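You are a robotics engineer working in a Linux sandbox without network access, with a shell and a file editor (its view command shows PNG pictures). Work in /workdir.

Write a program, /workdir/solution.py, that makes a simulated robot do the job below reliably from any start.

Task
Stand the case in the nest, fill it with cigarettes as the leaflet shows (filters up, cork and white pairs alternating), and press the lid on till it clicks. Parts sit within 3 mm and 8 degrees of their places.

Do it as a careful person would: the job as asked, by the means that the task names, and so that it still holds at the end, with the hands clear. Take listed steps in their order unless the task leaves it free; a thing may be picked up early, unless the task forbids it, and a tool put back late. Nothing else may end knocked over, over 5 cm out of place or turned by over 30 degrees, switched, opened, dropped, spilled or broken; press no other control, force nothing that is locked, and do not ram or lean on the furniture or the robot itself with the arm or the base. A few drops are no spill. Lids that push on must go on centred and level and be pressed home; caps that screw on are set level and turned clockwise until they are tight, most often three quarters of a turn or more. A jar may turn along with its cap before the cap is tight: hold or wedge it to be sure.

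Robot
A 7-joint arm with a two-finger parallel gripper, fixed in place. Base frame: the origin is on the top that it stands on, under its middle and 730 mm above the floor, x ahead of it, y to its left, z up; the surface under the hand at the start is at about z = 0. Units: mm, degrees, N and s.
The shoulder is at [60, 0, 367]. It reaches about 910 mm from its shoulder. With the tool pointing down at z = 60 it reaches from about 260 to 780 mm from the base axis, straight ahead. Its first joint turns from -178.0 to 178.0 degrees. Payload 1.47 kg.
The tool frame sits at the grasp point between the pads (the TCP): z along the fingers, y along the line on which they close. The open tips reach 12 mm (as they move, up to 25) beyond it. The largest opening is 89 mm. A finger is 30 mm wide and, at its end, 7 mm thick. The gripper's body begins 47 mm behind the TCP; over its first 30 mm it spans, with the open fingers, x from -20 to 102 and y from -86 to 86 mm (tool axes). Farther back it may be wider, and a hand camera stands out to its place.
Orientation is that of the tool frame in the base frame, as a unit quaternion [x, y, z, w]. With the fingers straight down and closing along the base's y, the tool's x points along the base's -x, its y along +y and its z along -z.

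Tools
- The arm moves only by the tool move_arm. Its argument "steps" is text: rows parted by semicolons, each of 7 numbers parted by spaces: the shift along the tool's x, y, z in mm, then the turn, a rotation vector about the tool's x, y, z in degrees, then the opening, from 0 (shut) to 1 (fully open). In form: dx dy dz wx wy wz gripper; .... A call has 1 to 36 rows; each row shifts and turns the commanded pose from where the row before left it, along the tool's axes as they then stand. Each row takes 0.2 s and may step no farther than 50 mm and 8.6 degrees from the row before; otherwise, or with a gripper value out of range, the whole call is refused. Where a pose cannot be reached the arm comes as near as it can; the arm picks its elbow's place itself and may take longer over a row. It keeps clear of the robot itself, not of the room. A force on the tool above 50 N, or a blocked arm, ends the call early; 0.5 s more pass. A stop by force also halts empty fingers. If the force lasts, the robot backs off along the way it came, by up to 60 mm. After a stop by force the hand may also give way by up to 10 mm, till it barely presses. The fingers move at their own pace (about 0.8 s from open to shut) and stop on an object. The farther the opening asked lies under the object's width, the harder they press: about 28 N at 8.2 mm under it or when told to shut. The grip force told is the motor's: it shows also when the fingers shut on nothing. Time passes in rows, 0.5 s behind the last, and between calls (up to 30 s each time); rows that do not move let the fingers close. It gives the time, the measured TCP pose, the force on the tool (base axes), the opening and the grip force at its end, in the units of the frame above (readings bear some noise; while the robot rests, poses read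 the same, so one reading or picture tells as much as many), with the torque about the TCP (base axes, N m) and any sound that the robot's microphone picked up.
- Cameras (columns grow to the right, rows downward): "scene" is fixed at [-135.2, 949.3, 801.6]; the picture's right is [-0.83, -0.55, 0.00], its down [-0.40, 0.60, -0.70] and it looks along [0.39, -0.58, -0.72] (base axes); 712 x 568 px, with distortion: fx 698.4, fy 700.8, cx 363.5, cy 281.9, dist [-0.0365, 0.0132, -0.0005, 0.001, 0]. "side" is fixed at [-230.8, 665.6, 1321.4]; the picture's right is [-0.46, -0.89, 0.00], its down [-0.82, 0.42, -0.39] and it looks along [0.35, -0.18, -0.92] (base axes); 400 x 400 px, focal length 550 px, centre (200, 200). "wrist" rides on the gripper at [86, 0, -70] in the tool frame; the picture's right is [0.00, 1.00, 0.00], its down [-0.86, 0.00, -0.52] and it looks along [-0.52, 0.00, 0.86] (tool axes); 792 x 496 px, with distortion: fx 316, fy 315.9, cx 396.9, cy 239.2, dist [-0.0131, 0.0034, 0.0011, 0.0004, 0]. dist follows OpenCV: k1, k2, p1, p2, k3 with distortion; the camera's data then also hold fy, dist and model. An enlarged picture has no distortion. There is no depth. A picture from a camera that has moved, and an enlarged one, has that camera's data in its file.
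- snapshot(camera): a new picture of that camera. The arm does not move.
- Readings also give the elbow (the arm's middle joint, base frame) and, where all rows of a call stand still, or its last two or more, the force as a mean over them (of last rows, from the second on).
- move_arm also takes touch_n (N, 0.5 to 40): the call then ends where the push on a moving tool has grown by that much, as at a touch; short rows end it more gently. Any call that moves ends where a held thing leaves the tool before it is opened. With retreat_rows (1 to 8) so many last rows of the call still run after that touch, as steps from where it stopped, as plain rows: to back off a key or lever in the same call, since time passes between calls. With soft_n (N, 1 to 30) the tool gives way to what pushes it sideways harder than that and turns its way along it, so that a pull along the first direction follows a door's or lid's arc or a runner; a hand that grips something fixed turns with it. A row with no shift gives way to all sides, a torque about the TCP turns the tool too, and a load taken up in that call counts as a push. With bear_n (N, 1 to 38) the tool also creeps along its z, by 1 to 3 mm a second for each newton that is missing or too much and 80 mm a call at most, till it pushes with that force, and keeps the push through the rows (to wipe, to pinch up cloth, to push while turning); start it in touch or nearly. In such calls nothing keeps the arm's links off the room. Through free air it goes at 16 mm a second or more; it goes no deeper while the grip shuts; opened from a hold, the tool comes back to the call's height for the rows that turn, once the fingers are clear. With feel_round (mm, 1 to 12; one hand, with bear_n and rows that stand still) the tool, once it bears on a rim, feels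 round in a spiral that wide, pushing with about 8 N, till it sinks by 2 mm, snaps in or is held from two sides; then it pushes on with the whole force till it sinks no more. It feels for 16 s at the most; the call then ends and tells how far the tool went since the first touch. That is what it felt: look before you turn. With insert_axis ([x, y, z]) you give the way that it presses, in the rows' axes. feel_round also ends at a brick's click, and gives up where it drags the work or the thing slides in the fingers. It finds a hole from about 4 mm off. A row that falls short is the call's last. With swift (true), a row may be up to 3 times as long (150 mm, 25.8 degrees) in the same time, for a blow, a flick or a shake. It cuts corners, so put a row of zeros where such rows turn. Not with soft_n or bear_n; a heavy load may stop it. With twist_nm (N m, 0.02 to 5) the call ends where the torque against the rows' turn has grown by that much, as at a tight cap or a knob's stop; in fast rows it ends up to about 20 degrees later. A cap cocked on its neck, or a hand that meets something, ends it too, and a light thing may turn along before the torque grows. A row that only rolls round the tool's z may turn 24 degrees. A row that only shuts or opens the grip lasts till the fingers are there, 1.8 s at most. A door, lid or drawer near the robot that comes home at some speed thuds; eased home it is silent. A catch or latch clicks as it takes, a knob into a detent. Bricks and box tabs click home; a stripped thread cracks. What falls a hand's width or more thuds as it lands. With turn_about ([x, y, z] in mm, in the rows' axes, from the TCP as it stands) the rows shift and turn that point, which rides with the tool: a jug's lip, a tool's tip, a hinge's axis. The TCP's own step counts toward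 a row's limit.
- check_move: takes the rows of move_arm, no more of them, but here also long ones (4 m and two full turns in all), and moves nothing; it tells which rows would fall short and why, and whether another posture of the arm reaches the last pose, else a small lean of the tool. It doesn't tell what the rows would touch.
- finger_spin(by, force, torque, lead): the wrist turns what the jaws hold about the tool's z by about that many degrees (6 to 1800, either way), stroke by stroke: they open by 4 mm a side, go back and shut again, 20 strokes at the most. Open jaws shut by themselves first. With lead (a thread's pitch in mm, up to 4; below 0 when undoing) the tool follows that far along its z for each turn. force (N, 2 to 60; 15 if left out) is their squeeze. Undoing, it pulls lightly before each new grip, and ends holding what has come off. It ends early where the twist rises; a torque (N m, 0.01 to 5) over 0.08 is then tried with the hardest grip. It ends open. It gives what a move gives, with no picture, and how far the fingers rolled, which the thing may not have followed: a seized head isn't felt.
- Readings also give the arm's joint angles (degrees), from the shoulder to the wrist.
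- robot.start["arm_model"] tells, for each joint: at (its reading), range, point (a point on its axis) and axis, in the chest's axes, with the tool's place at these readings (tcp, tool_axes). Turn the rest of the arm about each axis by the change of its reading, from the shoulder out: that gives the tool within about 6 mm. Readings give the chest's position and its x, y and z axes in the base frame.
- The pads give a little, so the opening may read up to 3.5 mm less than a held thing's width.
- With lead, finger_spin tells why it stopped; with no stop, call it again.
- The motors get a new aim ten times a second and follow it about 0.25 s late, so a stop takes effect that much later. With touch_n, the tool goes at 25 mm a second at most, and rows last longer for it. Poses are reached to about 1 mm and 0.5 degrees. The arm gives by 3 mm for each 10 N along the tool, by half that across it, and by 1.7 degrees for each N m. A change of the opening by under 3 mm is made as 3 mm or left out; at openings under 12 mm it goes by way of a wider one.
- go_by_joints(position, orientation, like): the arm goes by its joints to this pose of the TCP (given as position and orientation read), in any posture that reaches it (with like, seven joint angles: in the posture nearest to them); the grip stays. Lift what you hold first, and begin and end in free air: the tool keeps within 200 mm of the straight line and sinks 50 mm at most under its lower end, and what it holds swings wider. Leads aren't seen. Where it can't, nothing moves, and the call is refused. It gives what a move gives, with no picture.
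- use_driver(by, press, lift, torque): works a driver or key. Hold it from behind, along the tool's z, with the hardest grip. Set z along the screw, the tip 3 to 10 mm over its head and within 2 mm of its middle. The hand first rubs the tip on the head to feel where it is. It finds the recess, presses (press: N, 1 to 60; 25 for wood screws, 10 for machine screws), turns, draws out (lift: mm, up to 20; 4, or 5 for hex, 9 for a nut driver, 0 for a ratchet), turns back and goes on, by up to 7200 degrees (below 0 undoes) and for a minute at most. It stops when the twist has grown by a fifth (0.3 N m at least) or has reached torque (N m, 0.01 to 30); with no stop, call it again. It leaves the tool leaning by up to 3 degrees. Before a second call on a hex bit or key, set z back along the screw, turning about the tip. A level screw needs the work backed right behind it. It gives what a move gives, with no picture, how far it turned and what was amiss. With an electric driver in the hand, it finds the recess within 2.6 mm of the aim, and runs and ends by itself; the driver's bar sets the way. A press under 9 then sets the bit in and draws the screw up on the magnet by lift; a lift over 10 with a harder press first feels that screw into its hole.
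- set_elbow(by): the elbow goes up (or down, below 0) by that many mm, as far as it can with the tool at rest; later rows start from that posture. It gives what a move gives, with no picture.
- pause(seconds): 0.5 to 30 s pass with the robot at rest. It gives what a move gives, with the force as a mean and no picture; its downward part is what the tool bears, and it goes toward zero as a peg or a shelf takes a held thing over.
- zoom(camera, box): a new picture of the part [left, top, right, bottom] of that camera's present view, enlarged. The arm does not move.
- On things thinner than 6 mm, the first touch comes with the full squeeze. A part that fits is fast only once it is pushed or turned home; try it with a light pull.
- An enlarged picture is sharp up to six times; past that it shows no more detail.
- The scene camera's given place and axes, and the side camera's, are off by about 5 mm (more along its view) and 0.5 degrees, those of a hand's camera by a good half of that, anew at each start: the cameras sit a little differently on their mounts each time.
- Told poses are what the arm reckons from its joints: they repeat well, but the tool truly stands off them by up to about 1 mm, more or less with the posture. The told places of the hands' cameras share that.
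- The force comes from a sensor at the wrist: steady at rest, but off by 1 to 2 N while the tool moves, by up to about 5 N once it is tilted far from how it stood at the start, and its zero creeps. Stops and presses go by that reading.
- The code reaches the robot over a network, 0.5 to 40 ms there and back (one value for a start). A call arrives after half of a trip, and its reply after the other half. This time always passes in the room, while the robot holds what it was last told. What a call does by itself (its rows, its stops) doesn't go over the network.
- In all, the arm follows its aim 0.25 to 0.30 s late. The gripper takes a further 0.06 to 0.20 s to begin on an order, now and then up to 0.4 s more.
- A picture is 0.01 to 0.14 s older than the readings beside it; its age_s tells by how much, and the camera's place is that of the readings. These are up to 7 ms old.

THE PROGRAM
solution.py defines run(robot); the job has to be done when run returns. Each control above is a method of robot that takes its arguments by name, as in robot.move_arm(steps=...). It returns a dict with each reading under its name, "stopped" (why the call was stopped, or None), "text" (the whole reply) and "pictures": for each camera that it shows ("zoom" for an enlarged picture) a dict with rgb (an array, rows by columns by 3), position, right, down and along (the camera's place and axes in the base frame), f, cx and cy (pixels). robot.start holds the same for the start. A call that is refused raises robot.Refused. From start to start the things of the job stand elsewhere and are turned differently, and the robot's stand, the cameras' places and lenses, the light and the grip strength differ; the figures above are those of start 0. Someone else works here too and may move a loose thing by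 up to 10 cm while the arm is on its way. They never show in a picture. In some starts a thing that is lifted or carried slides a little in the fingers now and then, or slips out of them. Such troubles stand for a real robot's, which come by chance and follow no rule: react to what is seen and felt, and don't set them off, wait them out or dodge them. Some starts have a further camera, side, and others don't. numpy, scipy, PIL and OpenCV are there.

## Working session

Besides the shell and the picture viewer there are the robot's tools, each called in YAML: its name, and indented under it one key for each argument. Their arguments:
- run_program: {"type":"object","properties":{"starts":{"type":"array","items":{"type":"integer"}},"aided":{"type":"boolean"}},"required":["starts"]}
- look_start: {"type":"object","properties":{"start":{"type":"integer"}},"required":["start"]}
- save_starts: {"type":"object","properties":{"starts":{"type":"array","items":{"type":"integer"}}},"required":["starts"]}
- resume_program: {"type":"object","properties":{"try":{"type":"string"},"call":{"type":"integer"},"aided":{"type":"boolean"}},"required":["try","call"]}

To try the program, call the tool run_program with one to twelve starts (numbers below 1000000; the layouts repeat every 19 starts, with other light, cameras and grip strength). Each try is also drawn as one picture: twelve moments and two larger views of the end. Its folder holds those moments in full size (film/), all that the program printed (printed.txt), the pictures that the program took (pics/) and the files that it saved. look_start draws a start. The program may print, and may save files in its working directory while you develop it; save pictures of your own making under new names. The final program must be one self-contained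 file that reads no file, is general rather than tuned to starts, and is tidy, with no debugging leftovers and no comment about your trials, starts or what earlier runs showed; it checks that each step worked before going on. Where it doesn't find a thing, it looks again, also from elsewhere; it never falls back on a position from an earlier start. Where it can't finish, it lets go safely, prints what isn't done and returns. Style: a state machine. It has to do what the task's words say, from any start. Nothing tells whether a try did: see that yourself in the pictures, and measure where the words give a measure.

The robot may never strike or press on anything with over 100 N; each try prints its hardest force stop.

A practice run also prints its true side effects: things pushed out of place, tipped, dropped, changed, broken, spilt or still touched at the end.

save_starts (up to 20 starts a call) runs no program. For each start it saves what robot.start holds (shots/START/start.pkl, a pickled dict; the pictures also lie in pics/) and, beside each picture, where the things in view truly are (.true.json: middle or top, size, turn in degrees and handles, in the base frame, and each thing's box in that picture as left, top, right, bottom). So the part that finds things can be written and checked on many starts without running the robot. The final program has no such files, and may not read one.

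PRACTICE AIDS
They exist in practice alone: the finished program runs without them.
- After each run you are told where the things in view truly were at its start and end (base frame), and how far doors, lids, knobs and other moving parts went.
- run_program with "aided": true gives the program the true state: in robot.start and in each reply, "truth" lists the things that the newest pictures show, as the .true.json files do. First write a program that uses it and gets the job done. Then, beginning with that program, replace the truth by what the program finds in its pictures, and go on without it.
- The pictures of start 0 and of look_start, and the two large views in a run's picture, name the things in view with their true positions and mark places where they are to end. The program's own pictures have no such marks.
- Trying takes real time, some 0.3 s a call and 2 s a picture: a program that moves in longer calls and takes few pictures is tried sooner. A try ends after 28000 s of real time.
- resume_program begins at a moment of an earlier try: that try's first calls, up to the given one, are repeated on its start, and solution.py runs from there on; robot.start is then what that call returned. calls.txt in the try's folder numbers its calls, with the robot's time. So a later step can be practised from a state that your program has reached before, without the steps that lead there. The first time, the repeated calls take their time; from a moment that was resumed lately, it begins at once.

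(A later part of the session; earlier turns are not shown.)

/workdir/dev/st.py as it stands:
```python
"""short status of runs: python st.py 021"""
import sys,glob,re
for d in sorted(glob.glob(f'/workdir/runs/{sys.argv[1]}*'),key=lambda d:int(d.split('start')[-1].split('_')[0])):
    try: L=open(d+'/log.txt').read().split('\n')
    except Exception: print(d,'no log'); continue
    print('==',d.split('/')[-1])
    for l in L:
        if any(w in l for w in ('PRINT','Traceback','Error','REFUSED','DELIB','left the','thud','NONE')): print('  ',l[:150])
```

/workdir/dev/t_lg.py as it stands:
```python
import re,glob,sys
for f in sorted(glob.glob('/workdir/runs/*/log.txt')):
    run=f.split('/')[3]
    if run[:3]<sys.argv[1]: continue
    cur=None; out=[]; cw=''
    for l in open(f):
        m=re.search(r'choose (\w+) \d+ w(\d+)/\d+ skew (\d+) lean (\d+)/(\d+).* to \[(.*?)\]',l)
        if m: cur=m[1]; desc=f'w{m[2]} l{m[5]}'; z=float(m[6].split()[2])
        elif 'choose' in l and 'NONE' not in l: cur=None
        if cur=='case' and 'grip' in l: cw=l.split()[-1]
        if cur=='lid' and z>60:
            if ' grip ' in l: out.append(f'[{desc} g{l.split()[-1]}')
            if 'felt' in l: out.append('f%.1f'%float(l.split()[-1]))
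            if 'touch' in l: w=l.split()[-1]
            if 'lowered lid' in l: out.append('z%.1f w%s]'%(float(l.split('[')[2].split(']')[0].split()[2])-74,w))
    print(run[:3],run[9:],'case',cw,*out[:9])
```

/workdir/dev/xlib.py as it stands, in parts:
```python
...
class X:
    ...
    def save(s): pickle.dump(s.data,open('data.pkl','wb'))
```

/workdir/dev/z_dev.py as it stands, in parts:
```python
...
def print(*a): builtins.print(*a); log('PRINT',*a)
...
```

run_program:
  starts: [46734,47248,50013,50527,51041,51555,52069,52583,53097,53611]
  aided: true

```text
start 46734: the program ran to its end; ended at 476 s after 312 calls; force stops 0; side effects: none; picture: runs/039_start46734/film.png
truly, at the start (base frame, mm): packing nest middle [227.0, 472.0, 18.0], turned 25.0 degrees; cigarette case middle [378.0, 184.0, 43.0], turned -12.0 degrees; cork-tipped cigarette middle [225.0, 730.0, 61.0], turned 90.0 degrees; cork-tipped cigarette middle [225.0, 675.0, 61.0], turned 90.0 degrees; cork-tipped cigarette middle [225.0, 620.0, 61.0], turned 90.0 degrees; cork-tipped cigarette middle [305.0, 730.0, 61.0], turned 90.0 degrees; cork-tipped cigarette middle [305.0, 675.0, 61.0], turned 90.0 degrees; cork-tipped cigarette middle [305.0, 620.0, 61.0], turned 90.0 degrees; white-tipped cigarette middle [301.0, 263.0, 61.0], turned 98.0 degrees; white-tipped cigarette middle [308.0, 214.0, 61.0], turned 98.0 degrees; white-tipped cigarette middle [316.0, 164.0, 61.0], turned 98.0 degrees; white-tipped cigarette middle [323.0, 115.0, 61.0], turned 98.0 degrees; case lid middle [378.0, 281.0, 23.0], turned -156.0 degrees; filter flannel middle [375.0, -53.0, 20.0], its own corners [[363.0, -58.0, 1.0], [298.0, -140.0, 10.0], [328.0, -141.0, 41.0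], [498.0, 9.0, 1.0]], 26% lying open; white tip stand middle [272.0, 183.0, 23.0], turned -82.0 degrees; case leaflet middle [532.0, 523.0, 133.0], turned -91.0 degrees
truly, at the end (base frame, mm): packing nest middle [227.0, 472.0, 18.0], turned 25.0 degrees; cigarette case middle [228.0, 473.0, 50.0], turned 25.0 degrees; cork-tipped cigarette middle [254.0, 477.0, 68.0], turned 87.0 degrees; cork-tipped cigarette middle [230.0, 466.0, 68.0], turned 85.0 degrees; cork-tipped cigarette middle [207.0, 456.0, 68.0], turned 84.0 degrees; cork-tipped cigarette middle [247.0, 489.0, 68.0], turned 85.0 degrees; cork-tipped cigarette middle [225.0, 478.0, 68.0], turned 85.0 degrees; cork-tipped cigarette middle [202.0, 467.0, 68.0], turned 85.0 degrees; white-tipped cigarette middle [236.0, 483.0, 68.0], turned 115.0 degrees; white-tipped cigarette middle [242.0, 472.0, 68.0], turned 130.0 degrees; white-tipped cigarette middle [214.0, 473.0, 68.0], turned 130.0 degrees; white-tipped cigarette middle [219.0, 461.0, 68.0], turned 160.0 degrees; case lid middle [228.0, 473.0, 98.0], turned 25.0 degrees; cork tip stand middle [265.0, 675.0, 23.0], turned -90.0 degrees; case leaflet middle [532.0, 523.0, 133.0], turned -91.0 degrees; white tip stand middle [272.0, 183.0, 23.0], turned -82.0 degrees
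Done: the case is filled and shut.
calls 313 cpu 81 mem 250

start 47248: the program ran to its end; ended at 555 s after 358 calls; force stops 0; side effects: none; picture: runs/039_start47248/film.png
truly, at the start (base frame, mm): packing nest middle [315.0, 407.0, 18.0], turned 54.0 degrees; cigarette case middle [372.0, 188.0, 43.0], turned 161.0 degrees; cork-tipped cigarette middle [225.0, 730.0, 61.0], turned 90.0 degrees; cork-tipped cigarette middle [225.0, 675.0, 61.0], turned 90.0 degrees; cork-tipped cigarette middle [225.0, 620.0, 61.0], turned 90.0 degrees; cork-tipped cigarette middle [305.0, 730.0, 61.0], turned 90.0 degrees; cork-tipped cigarette middle [305.0, 675.0, 61.0], turned 90.0 degrees; cork-tipped cigarette middle [305.0, 620.0, 61.0], turned 90.0 degrees; white-tipped cigarette middle [305.0, 275.0, 61.0], turned 90.0 degrees; white-tipped cigarette middle [305.0, 225.0, 61.0], turned 90.0 degrees; white-tipped cigarette middle [305.0, 175.0, 61.0], turned 90.0 degrees; white-tipped cigarette middle [305.0, 125.0, 61.0], turned 90.0 degrees; case lid middle [240.0, 252.0, 29.0], turned 149.0 degrees; case leaflet middle [559.0, 463.0, 133.0], turned -92.0 degrees; white tip stand middle [265.0, 200.0, 23.0], turned -90.0 degrees; filter flannel middle [375.0, -53.0, 20.0], its own corners [[363.0, -58.0, 1.0], [298.0, -140.0, 10.0], [328.0, -141.0, 41.0], [498.0, 9.0, 1.0]], 26% lying open
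truly, at the end (base frame, mm): packing nest middle [315.0, 407.0, 18.0], turned 54.0 degrees; cigarette case middle [315.0, 407.0, 50.0], turned -126.0 degrees; cork-tipped cigarette middle [306.0, 384.0, 68.0], turned 69.0 degrees; cork-tipped cigarette middle [320.0, 404.0, 68.0], turned 69.0 degrees; cork-tipped cigarette middle [335.0, 424.0, 68.0], turned 69.0 degrees; cork-tipped cigarette middle [295.0, 391.0, 68.0], turned 69.0 degrees; cork-tipped cigarette middle [310.0, 411.0, 68.0], turned 69.0 degrees; cork-tipped cigarette middle [325.0, 432.0, 68.0], turned 69.0 degrees; white-tipped cigarette middle [302.0, 400.0, 68.0], turned 129.0 degrees; white-tipped cigarette middle [312.0, 393.0, 68.0], turned 129.0 degrees; white-tipped cigarette middle [317.0, 421.0, 68.0], turned 114.0 degrees; white-tipped cigarette middle [327.0, 415.0, 68.0], turned 127.0 degrees; case lid middle [315.0, 407.0, 98.0], turned -126.0 degrees; case leaflet middle [559.0, 463.0, 133.0], turned -92.0 degrees; white tip stand middle [265.0, 200.0, 23.0], turned -90.0 degrees; cork tip stand middle [265.0, 675.0, 23.0], turned -90.0 degrees
Done: the case is filled and shut.
calls 359 cpu 91 mem 258

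start 50013: the program ran to its end; ended at 604 s after 371 calls; force stops 0; side effects: none; picture: runs/039_start50013/film.png
truly, at the start (base frame, mm): packing nest middle [504.0, 165.0, 18.0], turned -13.0 degrees; cigarette case middle [365.0, -145.0, 18.0], turned 17.0 degrees; cork-tipped cigarette middle [672.0, 413.0, 61.0], turned 42.0 degrees; cork-tipped cigarette middle [631.0, 377.0, 61.0], turned 42.0 degrees; cork-tipped cigarette middle [590.0, 340.0, 61.0], turned 42.0 degrees; cork-tipped cigarette middle [725.0, 353.0, 61.0], turned 42.0 degrees; cork-tipped cigarette middle [684.0, 317.0, 61.0], turned 42.0 degrees; cork-tipped cigarette middle [643.0, 281.0, 61.0], turned 42.0 degrees; white-tipped cigarette middle [424.0, 41.0, 61.0], turned 38.0 degrees; white-tipped cigarette middle [384.0, 11.0, 61.0], turned 38.0 degrees; white-tipped cigarette middle [345.0, -20.0, 61.0], turned 38.0 degrees; white-tipped cigarette middle [305.0, -50.0, 61.0], turned 38.0 degrees; case lid middle [344.0, 54.0, 29.0], turned -107.0 degrees; white tip stand middle [340.0, 27.0, 23.0], turned -142.0 degrees; case leaflet middle [701.0, -5.0, 133.0], turned -136.0 degrees; filter flannel middle [228.0, -231.0, 20.0], its own corners [[216.0, -227.0, 1.0], [112.0, -239.0, 10.0], [132.0, -261.0, 41.0], [358.0, -275.0, 1.0]], 26% lying open
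truly, at the end (base frame, mm): packing nest middle [504.0, 165.0, 18.0], turned -13.0 degrees; cigarette case middle [504.0, 164.0, 50.0], turned -13.0 degrees; cork-tipped cigarette middle [528.0, 152.0, 68.0], turned 34.0 degrees; cork-tipped cigarette middle [502.0, 158.0, 68.0], turned 33.0 degrees; cork-tipped cigarette middle [478.0, 163.0, 68.0], turned 32.0 degrees; cork-tipped cigarette middle [530.0, 164.0, 68.0], turned 36.0 degrees; cork-tipped cigarette middle [506.0, 171.0, 68.0], turned 31.0 degrees; cork-tipped cigarette middle [480.0, 175.0, 68.0], turned 33.0 degrees; white-tipped cigarette middle [518.0, 167.0, 68.0], turned 45.0 degrees; white-tipped cigarette middle [515.0, 155.0, 68.0], turned 46.0 degrees; white-tipped cigarette middle [493.0, 173.0, 68.0], turned 66.0 degrees; white-tipped cigarette middle [491.0, 160.0, 68.0], turned 62.0 degrees; case lid middle [504.0, 164.0, 98.0], turned -12.0 degrees; case leaflet middle [701.0, -5.0, 133.0], turned -136.0 degrees; white tip stand middle [340.0, 27.0, 23.0], turned -142.0 degrees; cork tip stand middle [658.0, 347.0, 23.0], turned -138.0 degrees
deliver: the thing slipped out of the fingers
Done: the case is filled and shut.
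calls 372 cpu 107 mem 250

start 50527: the program ran to its end; ended at 478 s after 311 calls; force stops 0; side effects: none; picture: runs/039_start50527/film.png
truly, at the start (base frame, mm): packing nest middle [555.0, 98.0, 18.0], turned -125.0 degrees; cigarette case middle [506.0, -9.0, 23.0], turned 121.0 degrees; cork-tipped cigarette middle [683.0, 354.0, 61.0], turned 40.0 degrees; cork-tipped cigarette middle [641.0, 318.0, 61.0], turned 40.0 degrees; cork-tipped cigarette middle [599.0, 283.0, 61.0], turned 40.0 degrees; cork-tipped cigarette middle [734.0, 293.0, 61.0], turned 40.0 degrees; cork-tipped cigarette middle [692.0, 257.0, 61.0], turned 40.0 degrees; cork-tipped cigarette middle [650.0, 222.0, 61.0], turned 40.0 degrees; white-tipped cigarette middle [420.0, -44.0, 61.0], turned 37.0 degrees; white-tipped cigarette middle [380.0, -73.0, 61.0], turned 37.0 degrees; white-tipped cigarette middle [340.0, -103.0, 61.0], turned 37.0 degrees; white-tipped cigarette middle [299.0, -133.0, 61.0], turned 37.0 degrees; case lid middle [368.0, -162.0, 24.0], turned 76.0 degrees; white tip stand middle [336.0, -56.0, 23.0], turned -143.0 degrees; case leaflet middle [709.0, -51.0, 133.0], turned -133.0 degrees; filter flannel middle [228.0, -302.0, 20.0], its own corners [[216.0, -297.0, 1.0], [112.0, -309.0, 10.0], [132.0, -331.0, 41.0], [358.0, -346.0, 1.0]], 26% lying open
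truly, at the end (base frame, mm): packing nest middle [555.0, 98.0, 18.0], turned -125.0 degrees; cigarette case middle [556.0, 98.0, 50.0], turned 55.0 degrees; cork-tipped cigarette middle [565.0, 122.0, 68.0], turned 25.0 degrees; cork-tipped cigarette middle [551.0, 102.0, 68.0], turned 25.0 degrees; cork-tipped cigarette middle [536.0, 81.0, 68.0], turned 24.0 degrees; cork-tipped cigarette middle [576.0, 115.0, 68.0], turned 24.0 degrees; cork-tipped cigarette middle [561.0, 95.0, 68.0], turned 25.0 degrees; cork-tipped cigarette middle [546.0, 75.0, 68.0], turned 24.0 degrees; white-tipped cigarette middle [568.0, 104.0, 68.0], turned 55.0 degrees; white-tipped cigarette middle [558.0, 112.0, 68.0], turned 55.0 degrees; white-tipped cigarette middle [554.0, 85.0, 68.0], turned 70.0 degrees; white-tipped cigarette middle [544.0, 92.0, 68.0], turned 86.0 degrees; case lid middle [556.0, 98.0, 98.0], turned 55.0 degrees; case leaflet middle [709.0, -51.0, 133.0], turned -133.0 degrees; cork tip stand middle [666.0, 288.0, 23.0], turned -140.0 degrees; white tip stand middle [336.0, -56.0, 23.0], turned -143.0 degrees
Done: the case is filled and shut.
calls 312 cpu 83 mem 276

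start 51041: the program ran to its end; ended at 508 s after 332 calls; force stops 0; side effects: none; picture: runs/039_start51041/film.png
truly, at the start (base frame, mm): packing nest middle [269.0, 354.0, 18.0], turned -39.0 degrees; cigarette case middle [217.0, 72.0, 47.0], turned -155.0 degrees; cork-tipped cigarette middle [231.0, 621.0, 61.0], turned 86.0 degrees; cork-tipped cigarette middle [228.0, 566.0, 61.0], turned 86.0 degrees; cork-tipped cigarette middle [224.0, 511.0, 61.0], turned 86.0 degrees; cork-tipped cigarette middle [311.0, 615.0, 61.0], turned 86.0 degrees; cork-tipped cigarette middle [307.0, 560.0, 61.0], turned 86.0 degrees; cork-tipped cigarette middle [304.0, 505.0, 61.0], turned 86.0 degrees; white-tipped cigarette middle [328.0, 166.0, 61.0], turned 82.0 degrees; white-tipped cigarette middle [320.0, 117.0, 61.0], turned 82.0 degrees; white-tipped cigarette middle [313.0, 67.0, 61.0], turned 82.0 degrees; white-tipped cigarette middle [306.0, 18.0, 61.0], turned 82.0 degrees; case lid middle [376.0, 36.0, 24.0], turned -47.0 degrees; cork tip stand middle [267.0, 563.0, 23.0], turned -94.0 degrees; white tip stand middle [277.0, 98.0, 23.0], turned -98.0 degrees; case leaflet middle [549.0, 255.0, 133.0], turned -92.0 degrees
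truly, at the end (base frame, mm): packing nest middle [269.0, 354.0, 18.0], turned -39.0 degrees; cigarette case middle [269.0, 353.0, 50.0], turned -39.0 degrees; cork-tipped cigarette middle [246.0, 364.0, 68.0], turned 80.0 degrees; cork-tipped cigarette middle [265.0, 348.0, 68.0], turned 81.0 degrees; cork-tipped cigarette middle [285.0, 332.0, 68.0], turned 66.0 degrees; cork-tipped cigarette middle [254.0, 374.0, 68.0], turned 80.0 degrees; cork-tipped cigarette middle [273.0, 357.0, 68.0], turned 80.0 degrees; cork-tipped cigarette middle [293.0, 342.0, 68.0], turned 66.0 degrees; white-tipped cigarette middle [264.0, 366.0, 68.0], turned 111.0 degrees; white-tipped cigarette middle [256.0, 356.0, 68.0], turned 126.0 degrees; white-tipped cigarette middle [283.0, 350.0, 68.0], turned 128.0 degrees; white-tipped cigarette middle [275.0, 340.0, 68.0], turned 140.0 degrees; case lid middle [269.0, 353.0, 98.0], turned -40.0 degrees; cork tip stand middle [267.0, 563.0, 23.0], turned -94.0 degrees; case leaflet middle [549.0, 255.0, 133.0], turned -92.0 degrees; white tip stand middle [277.0, 98.0, 23.0], turned -98.0 degrees
Done: the case is filled and shut.
calls 333 cpu 94 mem 257

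start 51555: the program ran to its end; ended at 588 s after 368 calls; force stops 0; side effects: none; picture: runs/039_start51555/film.png
truly, at the start (base frame, mm): packing nest middle [484.0, 139.0, 18.0], turned -62.0 degrees; cigarette case middle [485.0, -108.0, 18.0], turned 72.0 degrees; cork-tipped cigarette middle [673.0, 348.0, 61.0], turned 44.0 degrees; cork-tipped cigarette middle [633.0, 310.0, 61.0], turned 44.0 degrees; cork-tipped cigarette middle [593.0, 272.0, 61.0], turned 44.0 degrees; cork-tipped cigarette middle [728.0, 291.0, 61.0], turned 44.0 degrees; cork-tipped cigarette middle [689.0, 253.0, 61.0], turned 44.0 degrees; cork-tipped cigarette middle [649.0, 215.0, 61.0], turned 44.0 degrees; white-tipped cigarette middle [406.0, -37.0, 61.0], turned 48.0 degrees; white-tipped cigarette middle [372.0, -74.0, 61.0], turned 48.0 degrees; white-tipped cigarette middle [339.0, -111.0, 61.0], turned 48.0 degrees; white-tipped cigarette middle [305.0, -148.0, 61.0], turned 48.0 degrees; case lid middle [392.0, 30.0, 27.0], turned -102.0 degrees
truly, at the end (base frame, mm): packing nest middle [484.0, 139.0, 18.0], turned -62.0 degrees; cigarette case middle [483.0, 139.0, 50.0], turned 118.0 degrees; cork-tipped cigarette middle [467.0, 158.0, 68.0], turned 43.0 degrees; cork-tipped cigarette middle [477.0, 136.0, 68.0], turned 28.0 degrees; cork-tipped cigarette middle [489.0, 113.0, 68.0], turned 29.0 degrees; cork-tipped cigarette middle [478.0, 164.0, 68.0], turned 43.0 degrees; cork-tipped cigarette middle [489.0, 142.0, 68.0], turned 29.0 degrees; cork-tipped cigarette middle [500.0, 119.0, 68.0], turned 43.0 degrees; white-tipped cigarette middle [484.0, 152.0, 68.0], turned 72.0 degrees; white-tipped cigarette middle [472.0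, 147.0, 68.0], turned 72.0 degrees; white-tipped cigarette middle [494.0, 130.0, 68.0], turned 87.0 degrees; white-tipped cigarette middle [483.0, 125.0, 68.0], turned 87.0 degrees; case lid middle [483.0, 139.0, 98.0], turned 117.0 degrees; case leaflet middle [734.0, -43.0, 133.0], turned -135.0 degrees; white tip stand middle [326.0, -66.0, 23.0], turned -132.0 degrees; cork tip stand middle [661.0, 281.0, 23.0], turned -136.0 degrees
Done: the case is filled and shut.
calls 369 cpu 99 mem 247

start 52069: the program ran to its end; ended at 469 s after 310 calls; force stops 0; side effects: none; picture: runs/039_start52069/film.png
truly, at the start (base frame, mm): packing nest middle [517.0, 99.0, 18.0], turned 31.0 degrees; cigarette case middle [241.0, -16.0, 43.0], turned 106.0 degrees; cork-tipped cigarette middle [675.0, 357.0, 61.0], turned 45.0 degrees; cork-tipped cigarette middle [636.0, 318.0, 61.0], turned 45.0 degrees; cork-tipped cigarette middle [598.0, 279.0, 61.0], turned 45.0 degrees; cork-tipped cigarette middle [732.0, 301.0, 61.0], turned 45.0 degrees; cork-tipped cigarette middle [693.0, 262.0, 61.0], turned 45.0 degrees; cork-tipped cigarette middle [654.0, 223.0, 61.0], turned 45.0 degrees; white-tipped cigarette middle [422.0, -28.0, 61.0], turned 47.0 degrees; white-tipped cigarette middle [388.0, -65.0, 61.0], turned 47.0 degrees; white-tipped cigarette middle [354.0, -101.0, 61.0], turned 47.0 degrees; white-tipped cigarette middle [321.0, -138.0, 61.0], turned 47.0 degrees; case lid middle [365.0, 46.0, 29.0], turned 50.0 degrees; white tip stand middle [342.0, -56.0, 23.0], turned -133.0 degrees; cork tip stand middle [665.0, 290.0, 23.0], turned -135.0 degrees; case leaflet middle [710.0, -40.0, 133.0], turned -138.0 degrees
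truly, at the end (base frame, mm): packing nest middle [517.0, 99.0, 18.0], turned 31.0 degrees; cigarette case middle [518.0, 99.0, 50.0], turned 31.0 degrees; cork-tipped cigarette middle [536.0, 117.0, 68.0], turned 32.0 degrees; cork-tipped cigarette middle [515.0, 105.0, 68.0], turned 31.0 degrees; cork-tipped cigarette middle [493.0, 90.0, 68.0], turned 32.0 degrees; cork-tipped cigarette middle [543.0, 106.0, 68.0], turned 32.0 degrees; cork-tipped cigarette middle [522.0, 93.0, 68.0], turned 45.0 degrees; cork-tipped cigarette middle [499.0, 80.0, 68.0], turned 46.0 degrees; case lid middle [518.0, 99.0, 98.0], turned 31.0 degrees; case leaflet middle [710.0, -40.0, 133.0], turned -138.0 degrees; white tip stand middle [342.0, -56.0, 23.0], turned -133.0 degrees; cork tip stand middle [665.0, 290.0, 23.0], turned -135.0 degrees
Done: the case is filled and shut.
calls 311 cpu 84 mem 254

start 52583: the program ran to its end; ended at 476 s after 306 calls; force stops 0; side effects: none; picture: runs/039_start52583/film.png
truly, at the start (base frame, mm): packing nest middle [521.0, 146.0, 18.0], turned 45.0 degrees; cigarette case middle [432.0, -18.0, 36.0], turned 47.0 degrees; cork-tipped cigarette middle [658.0, 394.0, 61.0], turned 38.0 degrees; cork-tipped cigarette middle [614.0, 360.0, 61.0], turned 38.0 degrees; cork-tipped cigarette middle [571.0, 326.0, 61.0], turned 38.0 degrees; cork-tipped cigarette middle [707.0, 331.0, 61.0], turned 38.0 degrees; cork-tipped cigarette middle [664.0, 297.0, 61.0], turned 38.0 degrees; cork-tipped cigarette middle [620.0, 263.0, 61.0], turned 38.0 degrees; white-tipped cigarette middle [406.0, 45.0, 61.0], turned 41.0 degrees; white-tipped cigarette middle [369.0, 12.0, 61.0], turned 41.0 degrees; white-tipped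 cigarette middle [331.0, -21.0, 61.0], turned 41.0 degrees; white-tipped cigarette middle [294.0, -54.0, 61.0], turned 41.0 degrees; case lid middle [314.0, 141.0, 26.0], turned 130.0 degrees; cork tip stand middle [639.0, 329.0, 23.0], turned -142.0 degrees; white tip stand middle [324.0, 25.0, 23.0], turned -139.0 degrees; case leaflet middle [671.0, -9.0, 133.0], turned -135.0 degrees
truly, at the end (base frame, mm): packing nest middle [521.0, 146.0, 18.0], turned 45.0 degrees; cigarette case middle [521.0, 145.0, 50.0], turned 45.0 degrees; cork-tipped cigarette middle [498.0, 131.0, 68.0], turned -9.0 degrees; cork-tipped cigarette middle [517.0, 148.0, 68.0], turned 15.0 degrees; cork-tipped cigarette middle [534.0, 166.0, 68.0], turned 15.0 degrees; cork-tipped cigarette middle [508.0, 123.0, 68.0], turned 31.0 degrees; cork-tipped cigarette middle [525.0, 140.0, 68.0], turned 30.0 degrees; cork-tipped cigarette middle [543.0, 158.0, 68.0], turned 30.0 degrees; white-tipped cigarette middle [516.0, 131.0, 68.0], turned 44.0 degrees; white-tipped cigarette middle [509.0, 140.0, 68.0], turned 63.0 degrees; white-tipped cigarette middle [534.0, 149.0, 68.0], turned 61.0 degrees; white-tipped cigarette middle [525.0, 158.0, 68.0], turned 75.0 degrees; case lid middle [521.0, 145.0, 98.0], turned 45.0 degrees; case leaflet middle [671.0, -9.0, 133.0], turned -135.0 degrees; cork tip stand middle [639.0, 328.0, 23.0], turned -142.0 degrees; white tip stand middle [324.0, 25.0, 23.0], turned -139.0 degrees
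Done: the case is filled and shut.
calls 307 cpu 80 mem 268

start 53097: the program ran to its end; ended at 594 s after 353 calls; force stops 0; side effects: none; picture: runs/039_start53097/film.png
truly, at the start (base frame, mm): packing nest middle [508.0, 178.0, 18.0], turned -48.0 degrees; cigarette case middle [326.0, 78.0, 47.0], turned -148.0 degrees; cork-tipped cigarette middle [665.0, 420.0, 61.0], turned 47.0 degrees; cork-tipped cigarette middle [628.0, 379.0, 61.0], turned 47.0 degrees; cork-tipped cigarette middle [591.0, 339.0, 61.0], turned 47.0 degrees; cork-tipped cigarette middle [724.0, 365.0, 61.0], turned 47.0 degrees; cork-tipped cigarette middle [687.0, 325.0, 61.0], turned 47.0 degrees; cork-tipped cigarette middle [650.0, 285.0, 61.0], turned 47.0 degrees; white-tipped cigarette middle [404.0, 46.0, 61.0], turned 48.0 degrees; white-tipped cigarette middle [371.0, 9.0, 61.0], turned 48.0 degrees; white-tipped cigarette middle [337.0, -28.0, 61.0], turned 48.0 degrees; white-tipped cigarette middle [304.0, -65.0, 61.0], turned 48.0 degrees; case lid middle [398.0, -70.0, 24.0], turned 13.0 degrees; cork tip stand middle [658.0, 352.0, 23.0], turned -133.0 degrees; white tip stand middle [324.0, 17.0, 23.0], turned -132.0 degrees
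truly, at the end (base frame, mm): packing nest middle [508.0, 178.0, 18.0], turned -48.0 degrees; cigarette case middle [508.0, 178.0, 50.0], turned 132.0 degrees; cork-tipped cigarette middle [521.0, 155.0, 68.0], turned 27.0 degrees; cork-tipped cigarette middle [503.0, 173.0, 68.0], turned 44.0 degrees; cork-tipped cigarette middle [487.0, 191.0, 68.0], turned 42.0 degrees; cork-tipped cigarette middle [530.0, 163.0, 68.0], turned 44.0 degrees; cork-tipped cigarette middle [513.0, 181.0, 68.0], turned 41.0 degrees; cork-tipped cigarette middle [496.0, 200.0, 68.0], turned 42.0 degrees; white-tipped cigarette middle [512.0, 164.0, 68.0], turned 72.0 degrees; white-tipped cigarette middle [505.0, 190.0, 68.0], turned 86.0 degrees; white-tipped cigarette middle [495.0, 182.0, 68.0], turned 101.0 degrees; case lid middle [508.0, 178.0, 98.0], turned -48.0 degrees; case leaflet middle [731.0, 37.0, 133.0], turned -136.0 degrees; white tip stand middle [324.0, 17.0, 23.0], turned -132.0 degrees; cork tip stand middle [658.0, 352.0, 23.0], turned -133.0 degrees
deliver: the thing slipped out of the fingers
Done: the case is filled and shut.
calls 354 cpu 100 mem 257

start 53611: the program ran to its end; ended at 544 s after 340 calls; force stops 0; side effects: none; picture: runs/039_start53611/film.png
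truly, at the start (base frame, mm): packing nest middle [468.0, -265.0, 18.0], turned 59.0 degrees; cigarette case middle [168.0, -358.0, 18.0], turned -35.0 degrees; cork-tipped cigarette middle [780.0, -175.0, 61.0], turned 0.0 degrees; cork-tipped cigarette middle [725.0, -175.0, 61.0], turned 0.0 degrees; cork-tipped cigarette middle [670.0, -175.0, 61.0], turned 0.0 degrees; cork-tipped cigarette middle [780.0, -255.0, 61.0], turned 0.0 degrees; cork-tipped cigarette middle [725.0, -255.0, 61.0], turned 0.0 degrees; cork-tipped cigarette middle [670.0, -255.0, 61.0], turned 0.0 degrees; white-tipped cigarette middle [320.0, -255.0, 61.0], turned -2.0 degrees; white-tipped cigarette middle [270.0, -253.0, 61.0], turned -2.0 degrees; white-tipped cigarette middle [220.0, -252.0, 61.0], turned -2.0 degrees; white-tipped cigarette middle [170.0, -250.0, 61.0], turned -2.0 degrees; case lid middle [310.0, -316.0, 24.0], turned 165.0 degrees; white tip stand middle [246.0, -213.0, 23.0], turned 178.0 degrees; case leaflet middle [512.0, -499.0, 133.0], turned 177.0 degrees; filter flannel middle [-3.0, -325.0, 20.0], its own corners [[-8.0, -313.0, 1.0], [-90.0, -248.0, 10.0], [-91.0, -278.0, 41.0], [59.0, -448.0, 1.0]], 26% lying open
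truly, at the end (base frame, mm): packing nest middle [468.0, -265.0, 18.0], turned 59.0 degrees; cigarette case middle [468.0, -265.0, 50.0], turned -120.0 degrees; white-tipped cigarette middle [467.0, -279.0, 68.0], turned 14.0 degrees; white-tipped cigarette middle [457.0, -273.0, 68.0], turned 14.0 degrees; white-tipped cigarette middle [480.0, -258.0, 68.0], turned 30.0 degrees; white-tipped cigarette middle [469.0, -251.0, 68.0], turned 31.0 degrees; case lid middle [468.0, -265.0, 98.0], turned 59.0 degrees; case leaflet middle [512.0, -499.0, 133.0], turned 177.0 degrees; white tip stand middle [246.0, -213.0, 23.0], turned 178.0 degrees; cork tip stand middle [725.0, -215.0, 23.0], turned -180.0 degrees
fetch: the lid is not where it was seen
Done: the case is filled and shut.
calls 341 cpu 94 mem 253
```

```bash
cd /workdir/dev; python t_lg.py 039 | cut -c1-200; python chk.py 039; python st.py 039 | grep -v "Done:" | cut -c1-170; for d in ../runs/039*; do echo -n "$(basename $d) "; grep -A3 "choose \(case\|lid\)" $d/log.txt | grep -o "grip .*" | tr '\n' ';'; echo; done
```

```text
039 46734 case 34.5 [w72 l38 g71.2 z1.7 w72.5]
039 47248 case 34.4 [w72 l45 g71.2 z1.5 w72.4]
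039 50013 case 71.6 [w72 l45 g71.6 z2.8 w72.9]
039 50527 case 71.2 [w72 l68 g71.6 z1.4 w72.8]
039 51041 case 71.6 [w72 l45 g71.6 z1.6 w72.7]
039 51555 case 71.3 [w72 l0 g71.3 z1.4 w72.4]
039 52069 case 71.7 [w72 l60 g71.7 z2.2 w72.5]
039 52583 case 71.4 [w72 l52 g71.4 z2.1 w72.6]
039 53097 case 71.5 [w72 l45 g71.5 [w72 l38 g71.5 z1.9 w72.5]
039 53611 case 71.4 [w72 l0 g71.4 z2.3 w72.6]
039_start46734 cwcwccwcwc lid 98.0 0 {}
039_start47248 cwcwccwcwc lid 98.0 0 {}
039_start50013 cwcwccwcwc lid 98.0 0 {}
039_start50527 cwcwccwcwc lid 98.0 0 {}
039_start51041 cwcwccwcwc lid 98.0 0 {}
039_start51555 cwcwccwcwc lid 98.0 0 {}
039_start52069 cwcwccwcwc lid 98.0 0 {}
039_start52583 cwcwccwcwc lid 98.0 0 {}
039_start53097 cwcwccwcwc lid 98.0 0 {}
039_start53611 cwcwccwcwc lid 98.0 0 {}
== 039_start46734
== 039_start47248
   [285] choose lid 2 NONE 0.7s
   [285] choose lid 36 NONE 0.6s
   [303] choose lid 2 NONE 0.7s
   [303] choose lid 36 NONE 0.8s
== 039_start50013
   [58]   REPLY move_arm stopped in row 16: the held thing left the tool [468.7, -22.7, 239.9] | thud [0.3, -0.5, -0.6] 68.3
   [59] PRINT deliver: the thing slipped out of the fingers
   [73] choose case 2 NONE 0.4s
   [73] choose case 36 NONE 0.5s
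   [317] choose lid 2 NONE 2.4s
   [317] choose lid 36 NONE 5.2s
== 039_start50527
== 039_start51041
   [49] choose case 2 NONE 2.0s
   [49] choose case 36 NONE 1.9s
   [49] choose case 36 NONE 1.1s
== 039_start51555
   [49] choose case 2 NONE 0.4s
   [49] choose case 36 NONE 0.2s
   [67] choose case 2 NONE 0.4s
   [310] choose lid 2 NONE 1.3s
== 039_start52069
== 039_start52583
== 039_start53097
   [279]   REPLY move_arm stopped in row 12: the held thing left the tool [307.8, -30.8, 350.3] | thud [0.5, 1.6, -0.3] 68.0
   [280] PRINT deliver: the thing slipped out of the fingers
   [298] choose lid 2 NONE 0.5s
   [298] choose lid 36 NONE 0.5s
== 039_start53611
   [273] PRINT fetch: the lid is not where it was seen
   [287] choose lid 2 NONE 0.6s
039_start46734 grip True 15.4 34.5;grip True 13.6 71.2;
039_start47248 grip True 15.4 34.4;grip True 11.7 46.8;grip True 13.1 71.2;grip True 12.8 71.2;
039_start50013 grip True 14.5 71.3;grip True 14.0 71.6;grip True 13.3 71.6;grip True 13.7 71.3;grip True 12.9 71.6;
039_start50527 grip True 12.7 71.2;grip True 12.9 71.6;
039_start51041 grip True 23.6 75.6;grip True 10.4 71.6;grip True 10.0 71.6;
039_start51555 grip True 13.0 71.3;grip True 12.3 71.3;grip True 13.3 71.3;grip True 13.7 71.3;grip True 13.3 71.3;
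039_start52069 grip True 10.8 71.7;grip True 9.3 71.7;
039_start52583 grip True 10.3 71.4;grip True 10.8 71.4;
039_start53097 grip True 7.5 71.5;grip True 7.8 71.5;grip True 7.6 47.2;grip True 8.0 71.5;
039_start53611 grip True 9.7 71.4;grip True 10.5 71.4;grip True 9.5 71.4;
```

```bash
cd /workdir/dev && grep -n "lid" ../runs/039_start53611/log.txt | cut -c1-190 | head -24; echo; sed -n '/^\[49\]/,/^\[75\]/p' ../runs/039_start51041/log.txt | cut -c1-170 | head -30
```

```text
3:[16] suggest lid [ 311. -315.   20.] [-97. 372.  50.] [-81. 345.  48.] [  18. -322.   25.] 5.7s err [ 1.1  1.3 -4.5] tilt 78
12:[45] identify lid [ 309.1 -317.1   25.6] tilt 78.0 moved [-2.  -2.4  6. ] 7.9deg q0.95 m0.98 err [-0.9 -1.1  1.6] tilt 78
139:[271] identify lid [ 308.9 -317.    25.7] tilt 78.0 moved [-0.2  0.1  0.1] 0.1deg q0.96 m0.99 err [-1.1 -1.   1.7] tilt 78
140:[271] choose lid 2 w72/88 skew 0 lean 41/38 head -103/-31 to [ 467.  -265.9   74.1] 1.6s
141:[273] confirm lid [ 293.5 -337.6   23.8] tilt 78.7 moved [-15.3 -20.6  -1.9] 0.8deg q-0.00 m0.72 err [0.5 3.4 5.8] tilt 90
142:[273] PRINT fetch: the lid is not where it was seen
143:[278] identify lid [ 291.7 -335.4   13.2] tilt 2.3 moved [-17.2 -18.4 -12.5] 77.6deg q0.48 m0.84 err [-1.3  5.6 -4.8] tilt 90
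144:[283] suggest lid [ 290. -340.   18.] [  57. -368.   41.] 1.9s err [-2.5  0.7 -0.1] tilt 90
145:[287] identify lid [ 291.8 -341.7   19.5] tilt 89.4 moved [ 1.4 -1.5  1.7] 1.1deg q0.88 m0.96 err [-1.2 -0.7  1.5] tilt 90
146:[287] choose lid 2 NONE 0.6s
147:[287] choose lid 36 w72/88 skew 0 lean 22/68 head 82/30 to [540.  40.   0.] 0.9s
148:[289] confirm lid [ 292.1 -340.3   18.7] tilt 89.7 moved [ 0.2  1.4 -0.8] 0.3deg q0.89 m1.02 err [-0.9  0.7  0.7] tilt 90
150:[296]   held(1) lid [539.8  40.2  63.8] tilt 0.6 moved [-0.2  0.1 -0.5] 0.5deg q0.97 m0.81 err [-1.2 -0.8  0.8] tilt 1
151:[298] lowered lid [541.   40.5   0.8] [-0.7 -1.   2.1]
152:[304] identify lid [542.3  39.7  25.6] tilt 0.2 moved [ 1.3 -0.8  0.9] 0.9deg q0.96 m0.79 err [ 0.3 -1.3  1.6] tilt 0
153:[304] choose lid 2 w72/88 skew 0 lean 0/0 head 29/-31 to [ 467.  -265.9   74.1] 0.3s
154:[306] confirm lid [542.4  39.9  25.3] tilt 0.3 moved [ 0.1  0.2 -0.4] 0.1deg q0.97 m1.00 err [ 0.4 -1.1  1.3] tilt 0
158:[314]   held(2) lid [ 467.1 -266.2  178.2] tilt 0.2 moved [ 0.  -0.2 -0.5] 0.2deg q0.90 m0.92 err [-0.9 -1.2  1.2] tilt 0
161:[318]   held(2) lid [ 466.7 -265.9  152.4] tilt 0.4 moved [-0.  -0.1  0.4] 0.2deg q0.89 m0.94 err [-0.3 -0.9  1.4] tilt 1
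163:[321] lowered lid [ 467.4 -265.8   76.3] [ 0.6 -0.2  1. ]
164:[327] identify lid [ 467.7 -265.9  100.7] tilt 0.1 moved [ 0.3 -0.1  0.4] 0.1deg q0.81 m0.96 err [-0.3 -0.9  1.7] tilt 0
168:[339] identify lid [ 467.6 -266.1   99.3] tilt 0.6 moved [-0.  -0.2 -1.5] 0.7deg q0.78 m0.93 err [-0.4 -1.1  1.3] tilt 0

[49] identify case [216.7  71.6  48.4] tilt 0.1 moved [-1.3 -1.   6.7] 1.7deg q0.94 m0.73 err [-0.3 -0.4  1.4] tilt 0
[49] choose case 2 NONE 2.0s
[49] choose case 36 NONE 1.9s
[49] choose case 36 NONE 1.1s
[49] choose case 36 w72/89 skew 14 lean 16/8 head -66/90 to [ 50. 480.   0.] 2.4s
[51] confirm case [217.1  71.   48.4] tilt 0.4 moved [ 0.3 -0.6  0.1] 0.5deg q0.92 m0.73 err [ 0.1 -1.   1.4] tilt 0
[54] grip True 23.6 75.6
[58]   held(1) case [ 50.4 482.2  74.9] tilt 0.2 moved [ 0.3  2.4 -1.7] 0.2deg q0.34 m0.46 err [2.4 2.2 1.9] tilt 13
[58]   heldfree case [ 47.2 478.   73.7] tilt 12.0 moved [-2.8 -1.8 -2.9] 12.1deg q0.67 m0.73 err [-0.8 -2.   0.7] tilt 13
[60]   held(1) case [ 50.8 479.6  77. ] tilt 0.2 moved [ 0.4 -0.6 -0.1] 0.2deg q0.72 m0.72 err [-0.2 -2.4  0. ] tilt 1
[62]   REPLY move_arm stopped in row 15: touch [48.7, 488.1, 57.9] | None [0.3, -0.2, 0.3] 75.2
[63] lowered case [ 50.2 480.4   1. ] [ 0.4 -0.2  0.1]
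[67] untwist [ 95.1  25.4   1.2 106.9 -11.2  61.   15.6]
[71] identify case [ 49.9 482.8  36.9] tilt 0.5 moved [-0.3  2.3 -0.1] 3.4deg q0.89 m0.76 err [-1.1 -0.2  0.9] tilt 0
[71] choose case 2 w72/88 skew 0 lean 0/0 head 87/50 to [268.8 353.7  14.1] 0.1s
[73] confirm case [ 50.2 483.2  37.2] tilt 0.5 moved [0.2 0.5 0.3] 0.2deg q0.96 m0.90 err [-0.8  0.2  1.2] tilt 0
[76] grip True 10.4 71.6
[80]   target nest [268.4 353.7  18.1] tilt 0.0 moved [-0.4  0.   0.1] 0.1deg q0.99 m0.98 err [-0.6 -0.3  0.1] tilt 0
[81]   scene nest q0.89
[81]   held(2) case [268.3 353.  109. ] tilt 0.3 moved [-0.3 -0.3  0.2] 0.5deg q0.81 m0.66 err [-0.7 -0.   1. ] tilt 0
[84]   target nest [268.9 354.1  18. ] tilt 0.0 moved [ 0.5  0.5 -0. ] 0.0deg q0.97 m0.98 err [-0.1  0.1 -0. ] tilt 0
[85]   scene nest q0.92
[85]   held(2) case [268.6 353.7  82.8] tilt 0.1 moved [ 0.   0.  -0.4] 0.2deg q0.82 m0.67 err [0.6 0.7 0.8] tilt 0
[87]   REPLY move_arm stopped in row 13: touch [269.3, 354.4, 68.3] | None [-0.1, -0.3, -0.3] 71.6
[88] lowered case [269.1 354.   14.8] [-0.1 -0.2 -0.4]
[94] identify case [269.  354.2  50.7] tilt 0.8 moved [-0.1  0.2 -0.1] 0.8deg q0.82 m0.89 err [-0.   0.2  0.7] tilt 0
[94] choose cork cigarette 24 w8/24 skew 0 lean 0/0 head 71/50 to [284.3 332.7  59.7] 0.1s
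[96] racked cork cigarette [223.5 509.6  60.9] tilt 0.2 moved [ 2.2 -3.2  0. ] 0.1deg q0.91 m0.60 err [-0.5 -1.4 -0.1] tilt 0
[99] grip True 22.4 7.6
[103]   target case [268.9 354.3  51.1] tilt 0.0 moved [-0.2  0.5  1.1] 0.2deg q0.77 m0.87 err [-0.1  0.3  1.1] tilt 0
```

```bash
cd /workdir && ls runs | head -12 | tr '\n' ' '; ls runs/001*/pics runs/002*/pics 2>/dev/null | head -30 | tr '\n' ' '; ls *.png *.jpg 2>/dev/null
```

```text
002_start0 003_start0 004_start0 005_start0 006_start0 007_start0 008_start6 009_start0 009_start1 009_start2 009_start3 009_start4 runs/002_start0/pics: 000_scene.json 000_scene.png 000_side.json 000_side.png 000_wrist.json 000_wrist.png 001_zoom.json 001_zoom.png 002_zoom.json 002_zoom.png 004_zoom.json 004_zoom.png 010_zoom.json 010_zoom.png 
```

View /workdir/start0/pics/000_scene.png

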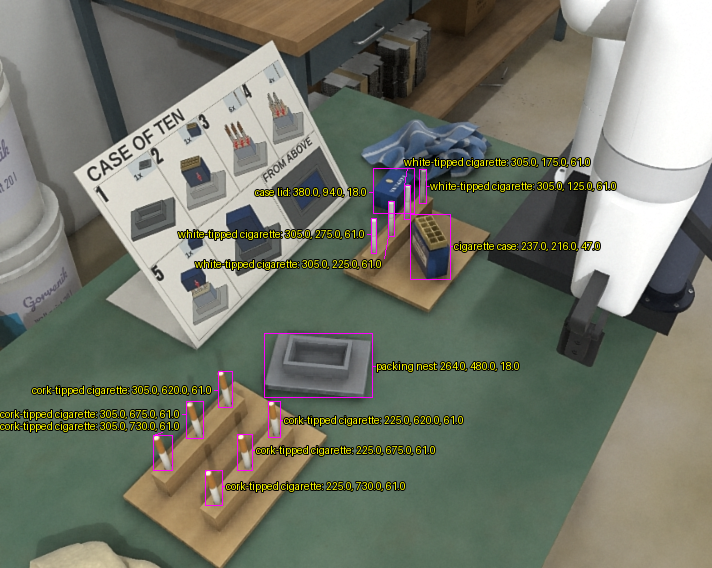

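```bash
cd /workdir/runs/002_start0/pics && python -c "
from PIL import Image
ims=[Image.open(f).convert('RGB') for f in ('001_zoom.png','002_zoom.png','004_zoom.png','010_zoom.png')]
print([i.size for i in ims])
m=Image.new('RGB',(1400,1000))
for k,i in enumerate(ims):
    i.thumbnail((700,500)); m.paste(i,(k%2*700,k//2*500))
m.save('/tmp/m.jpg',quality=88)"
```

```text
[(712, 571), (712, 571), (792, 498), (792, 498)]
```

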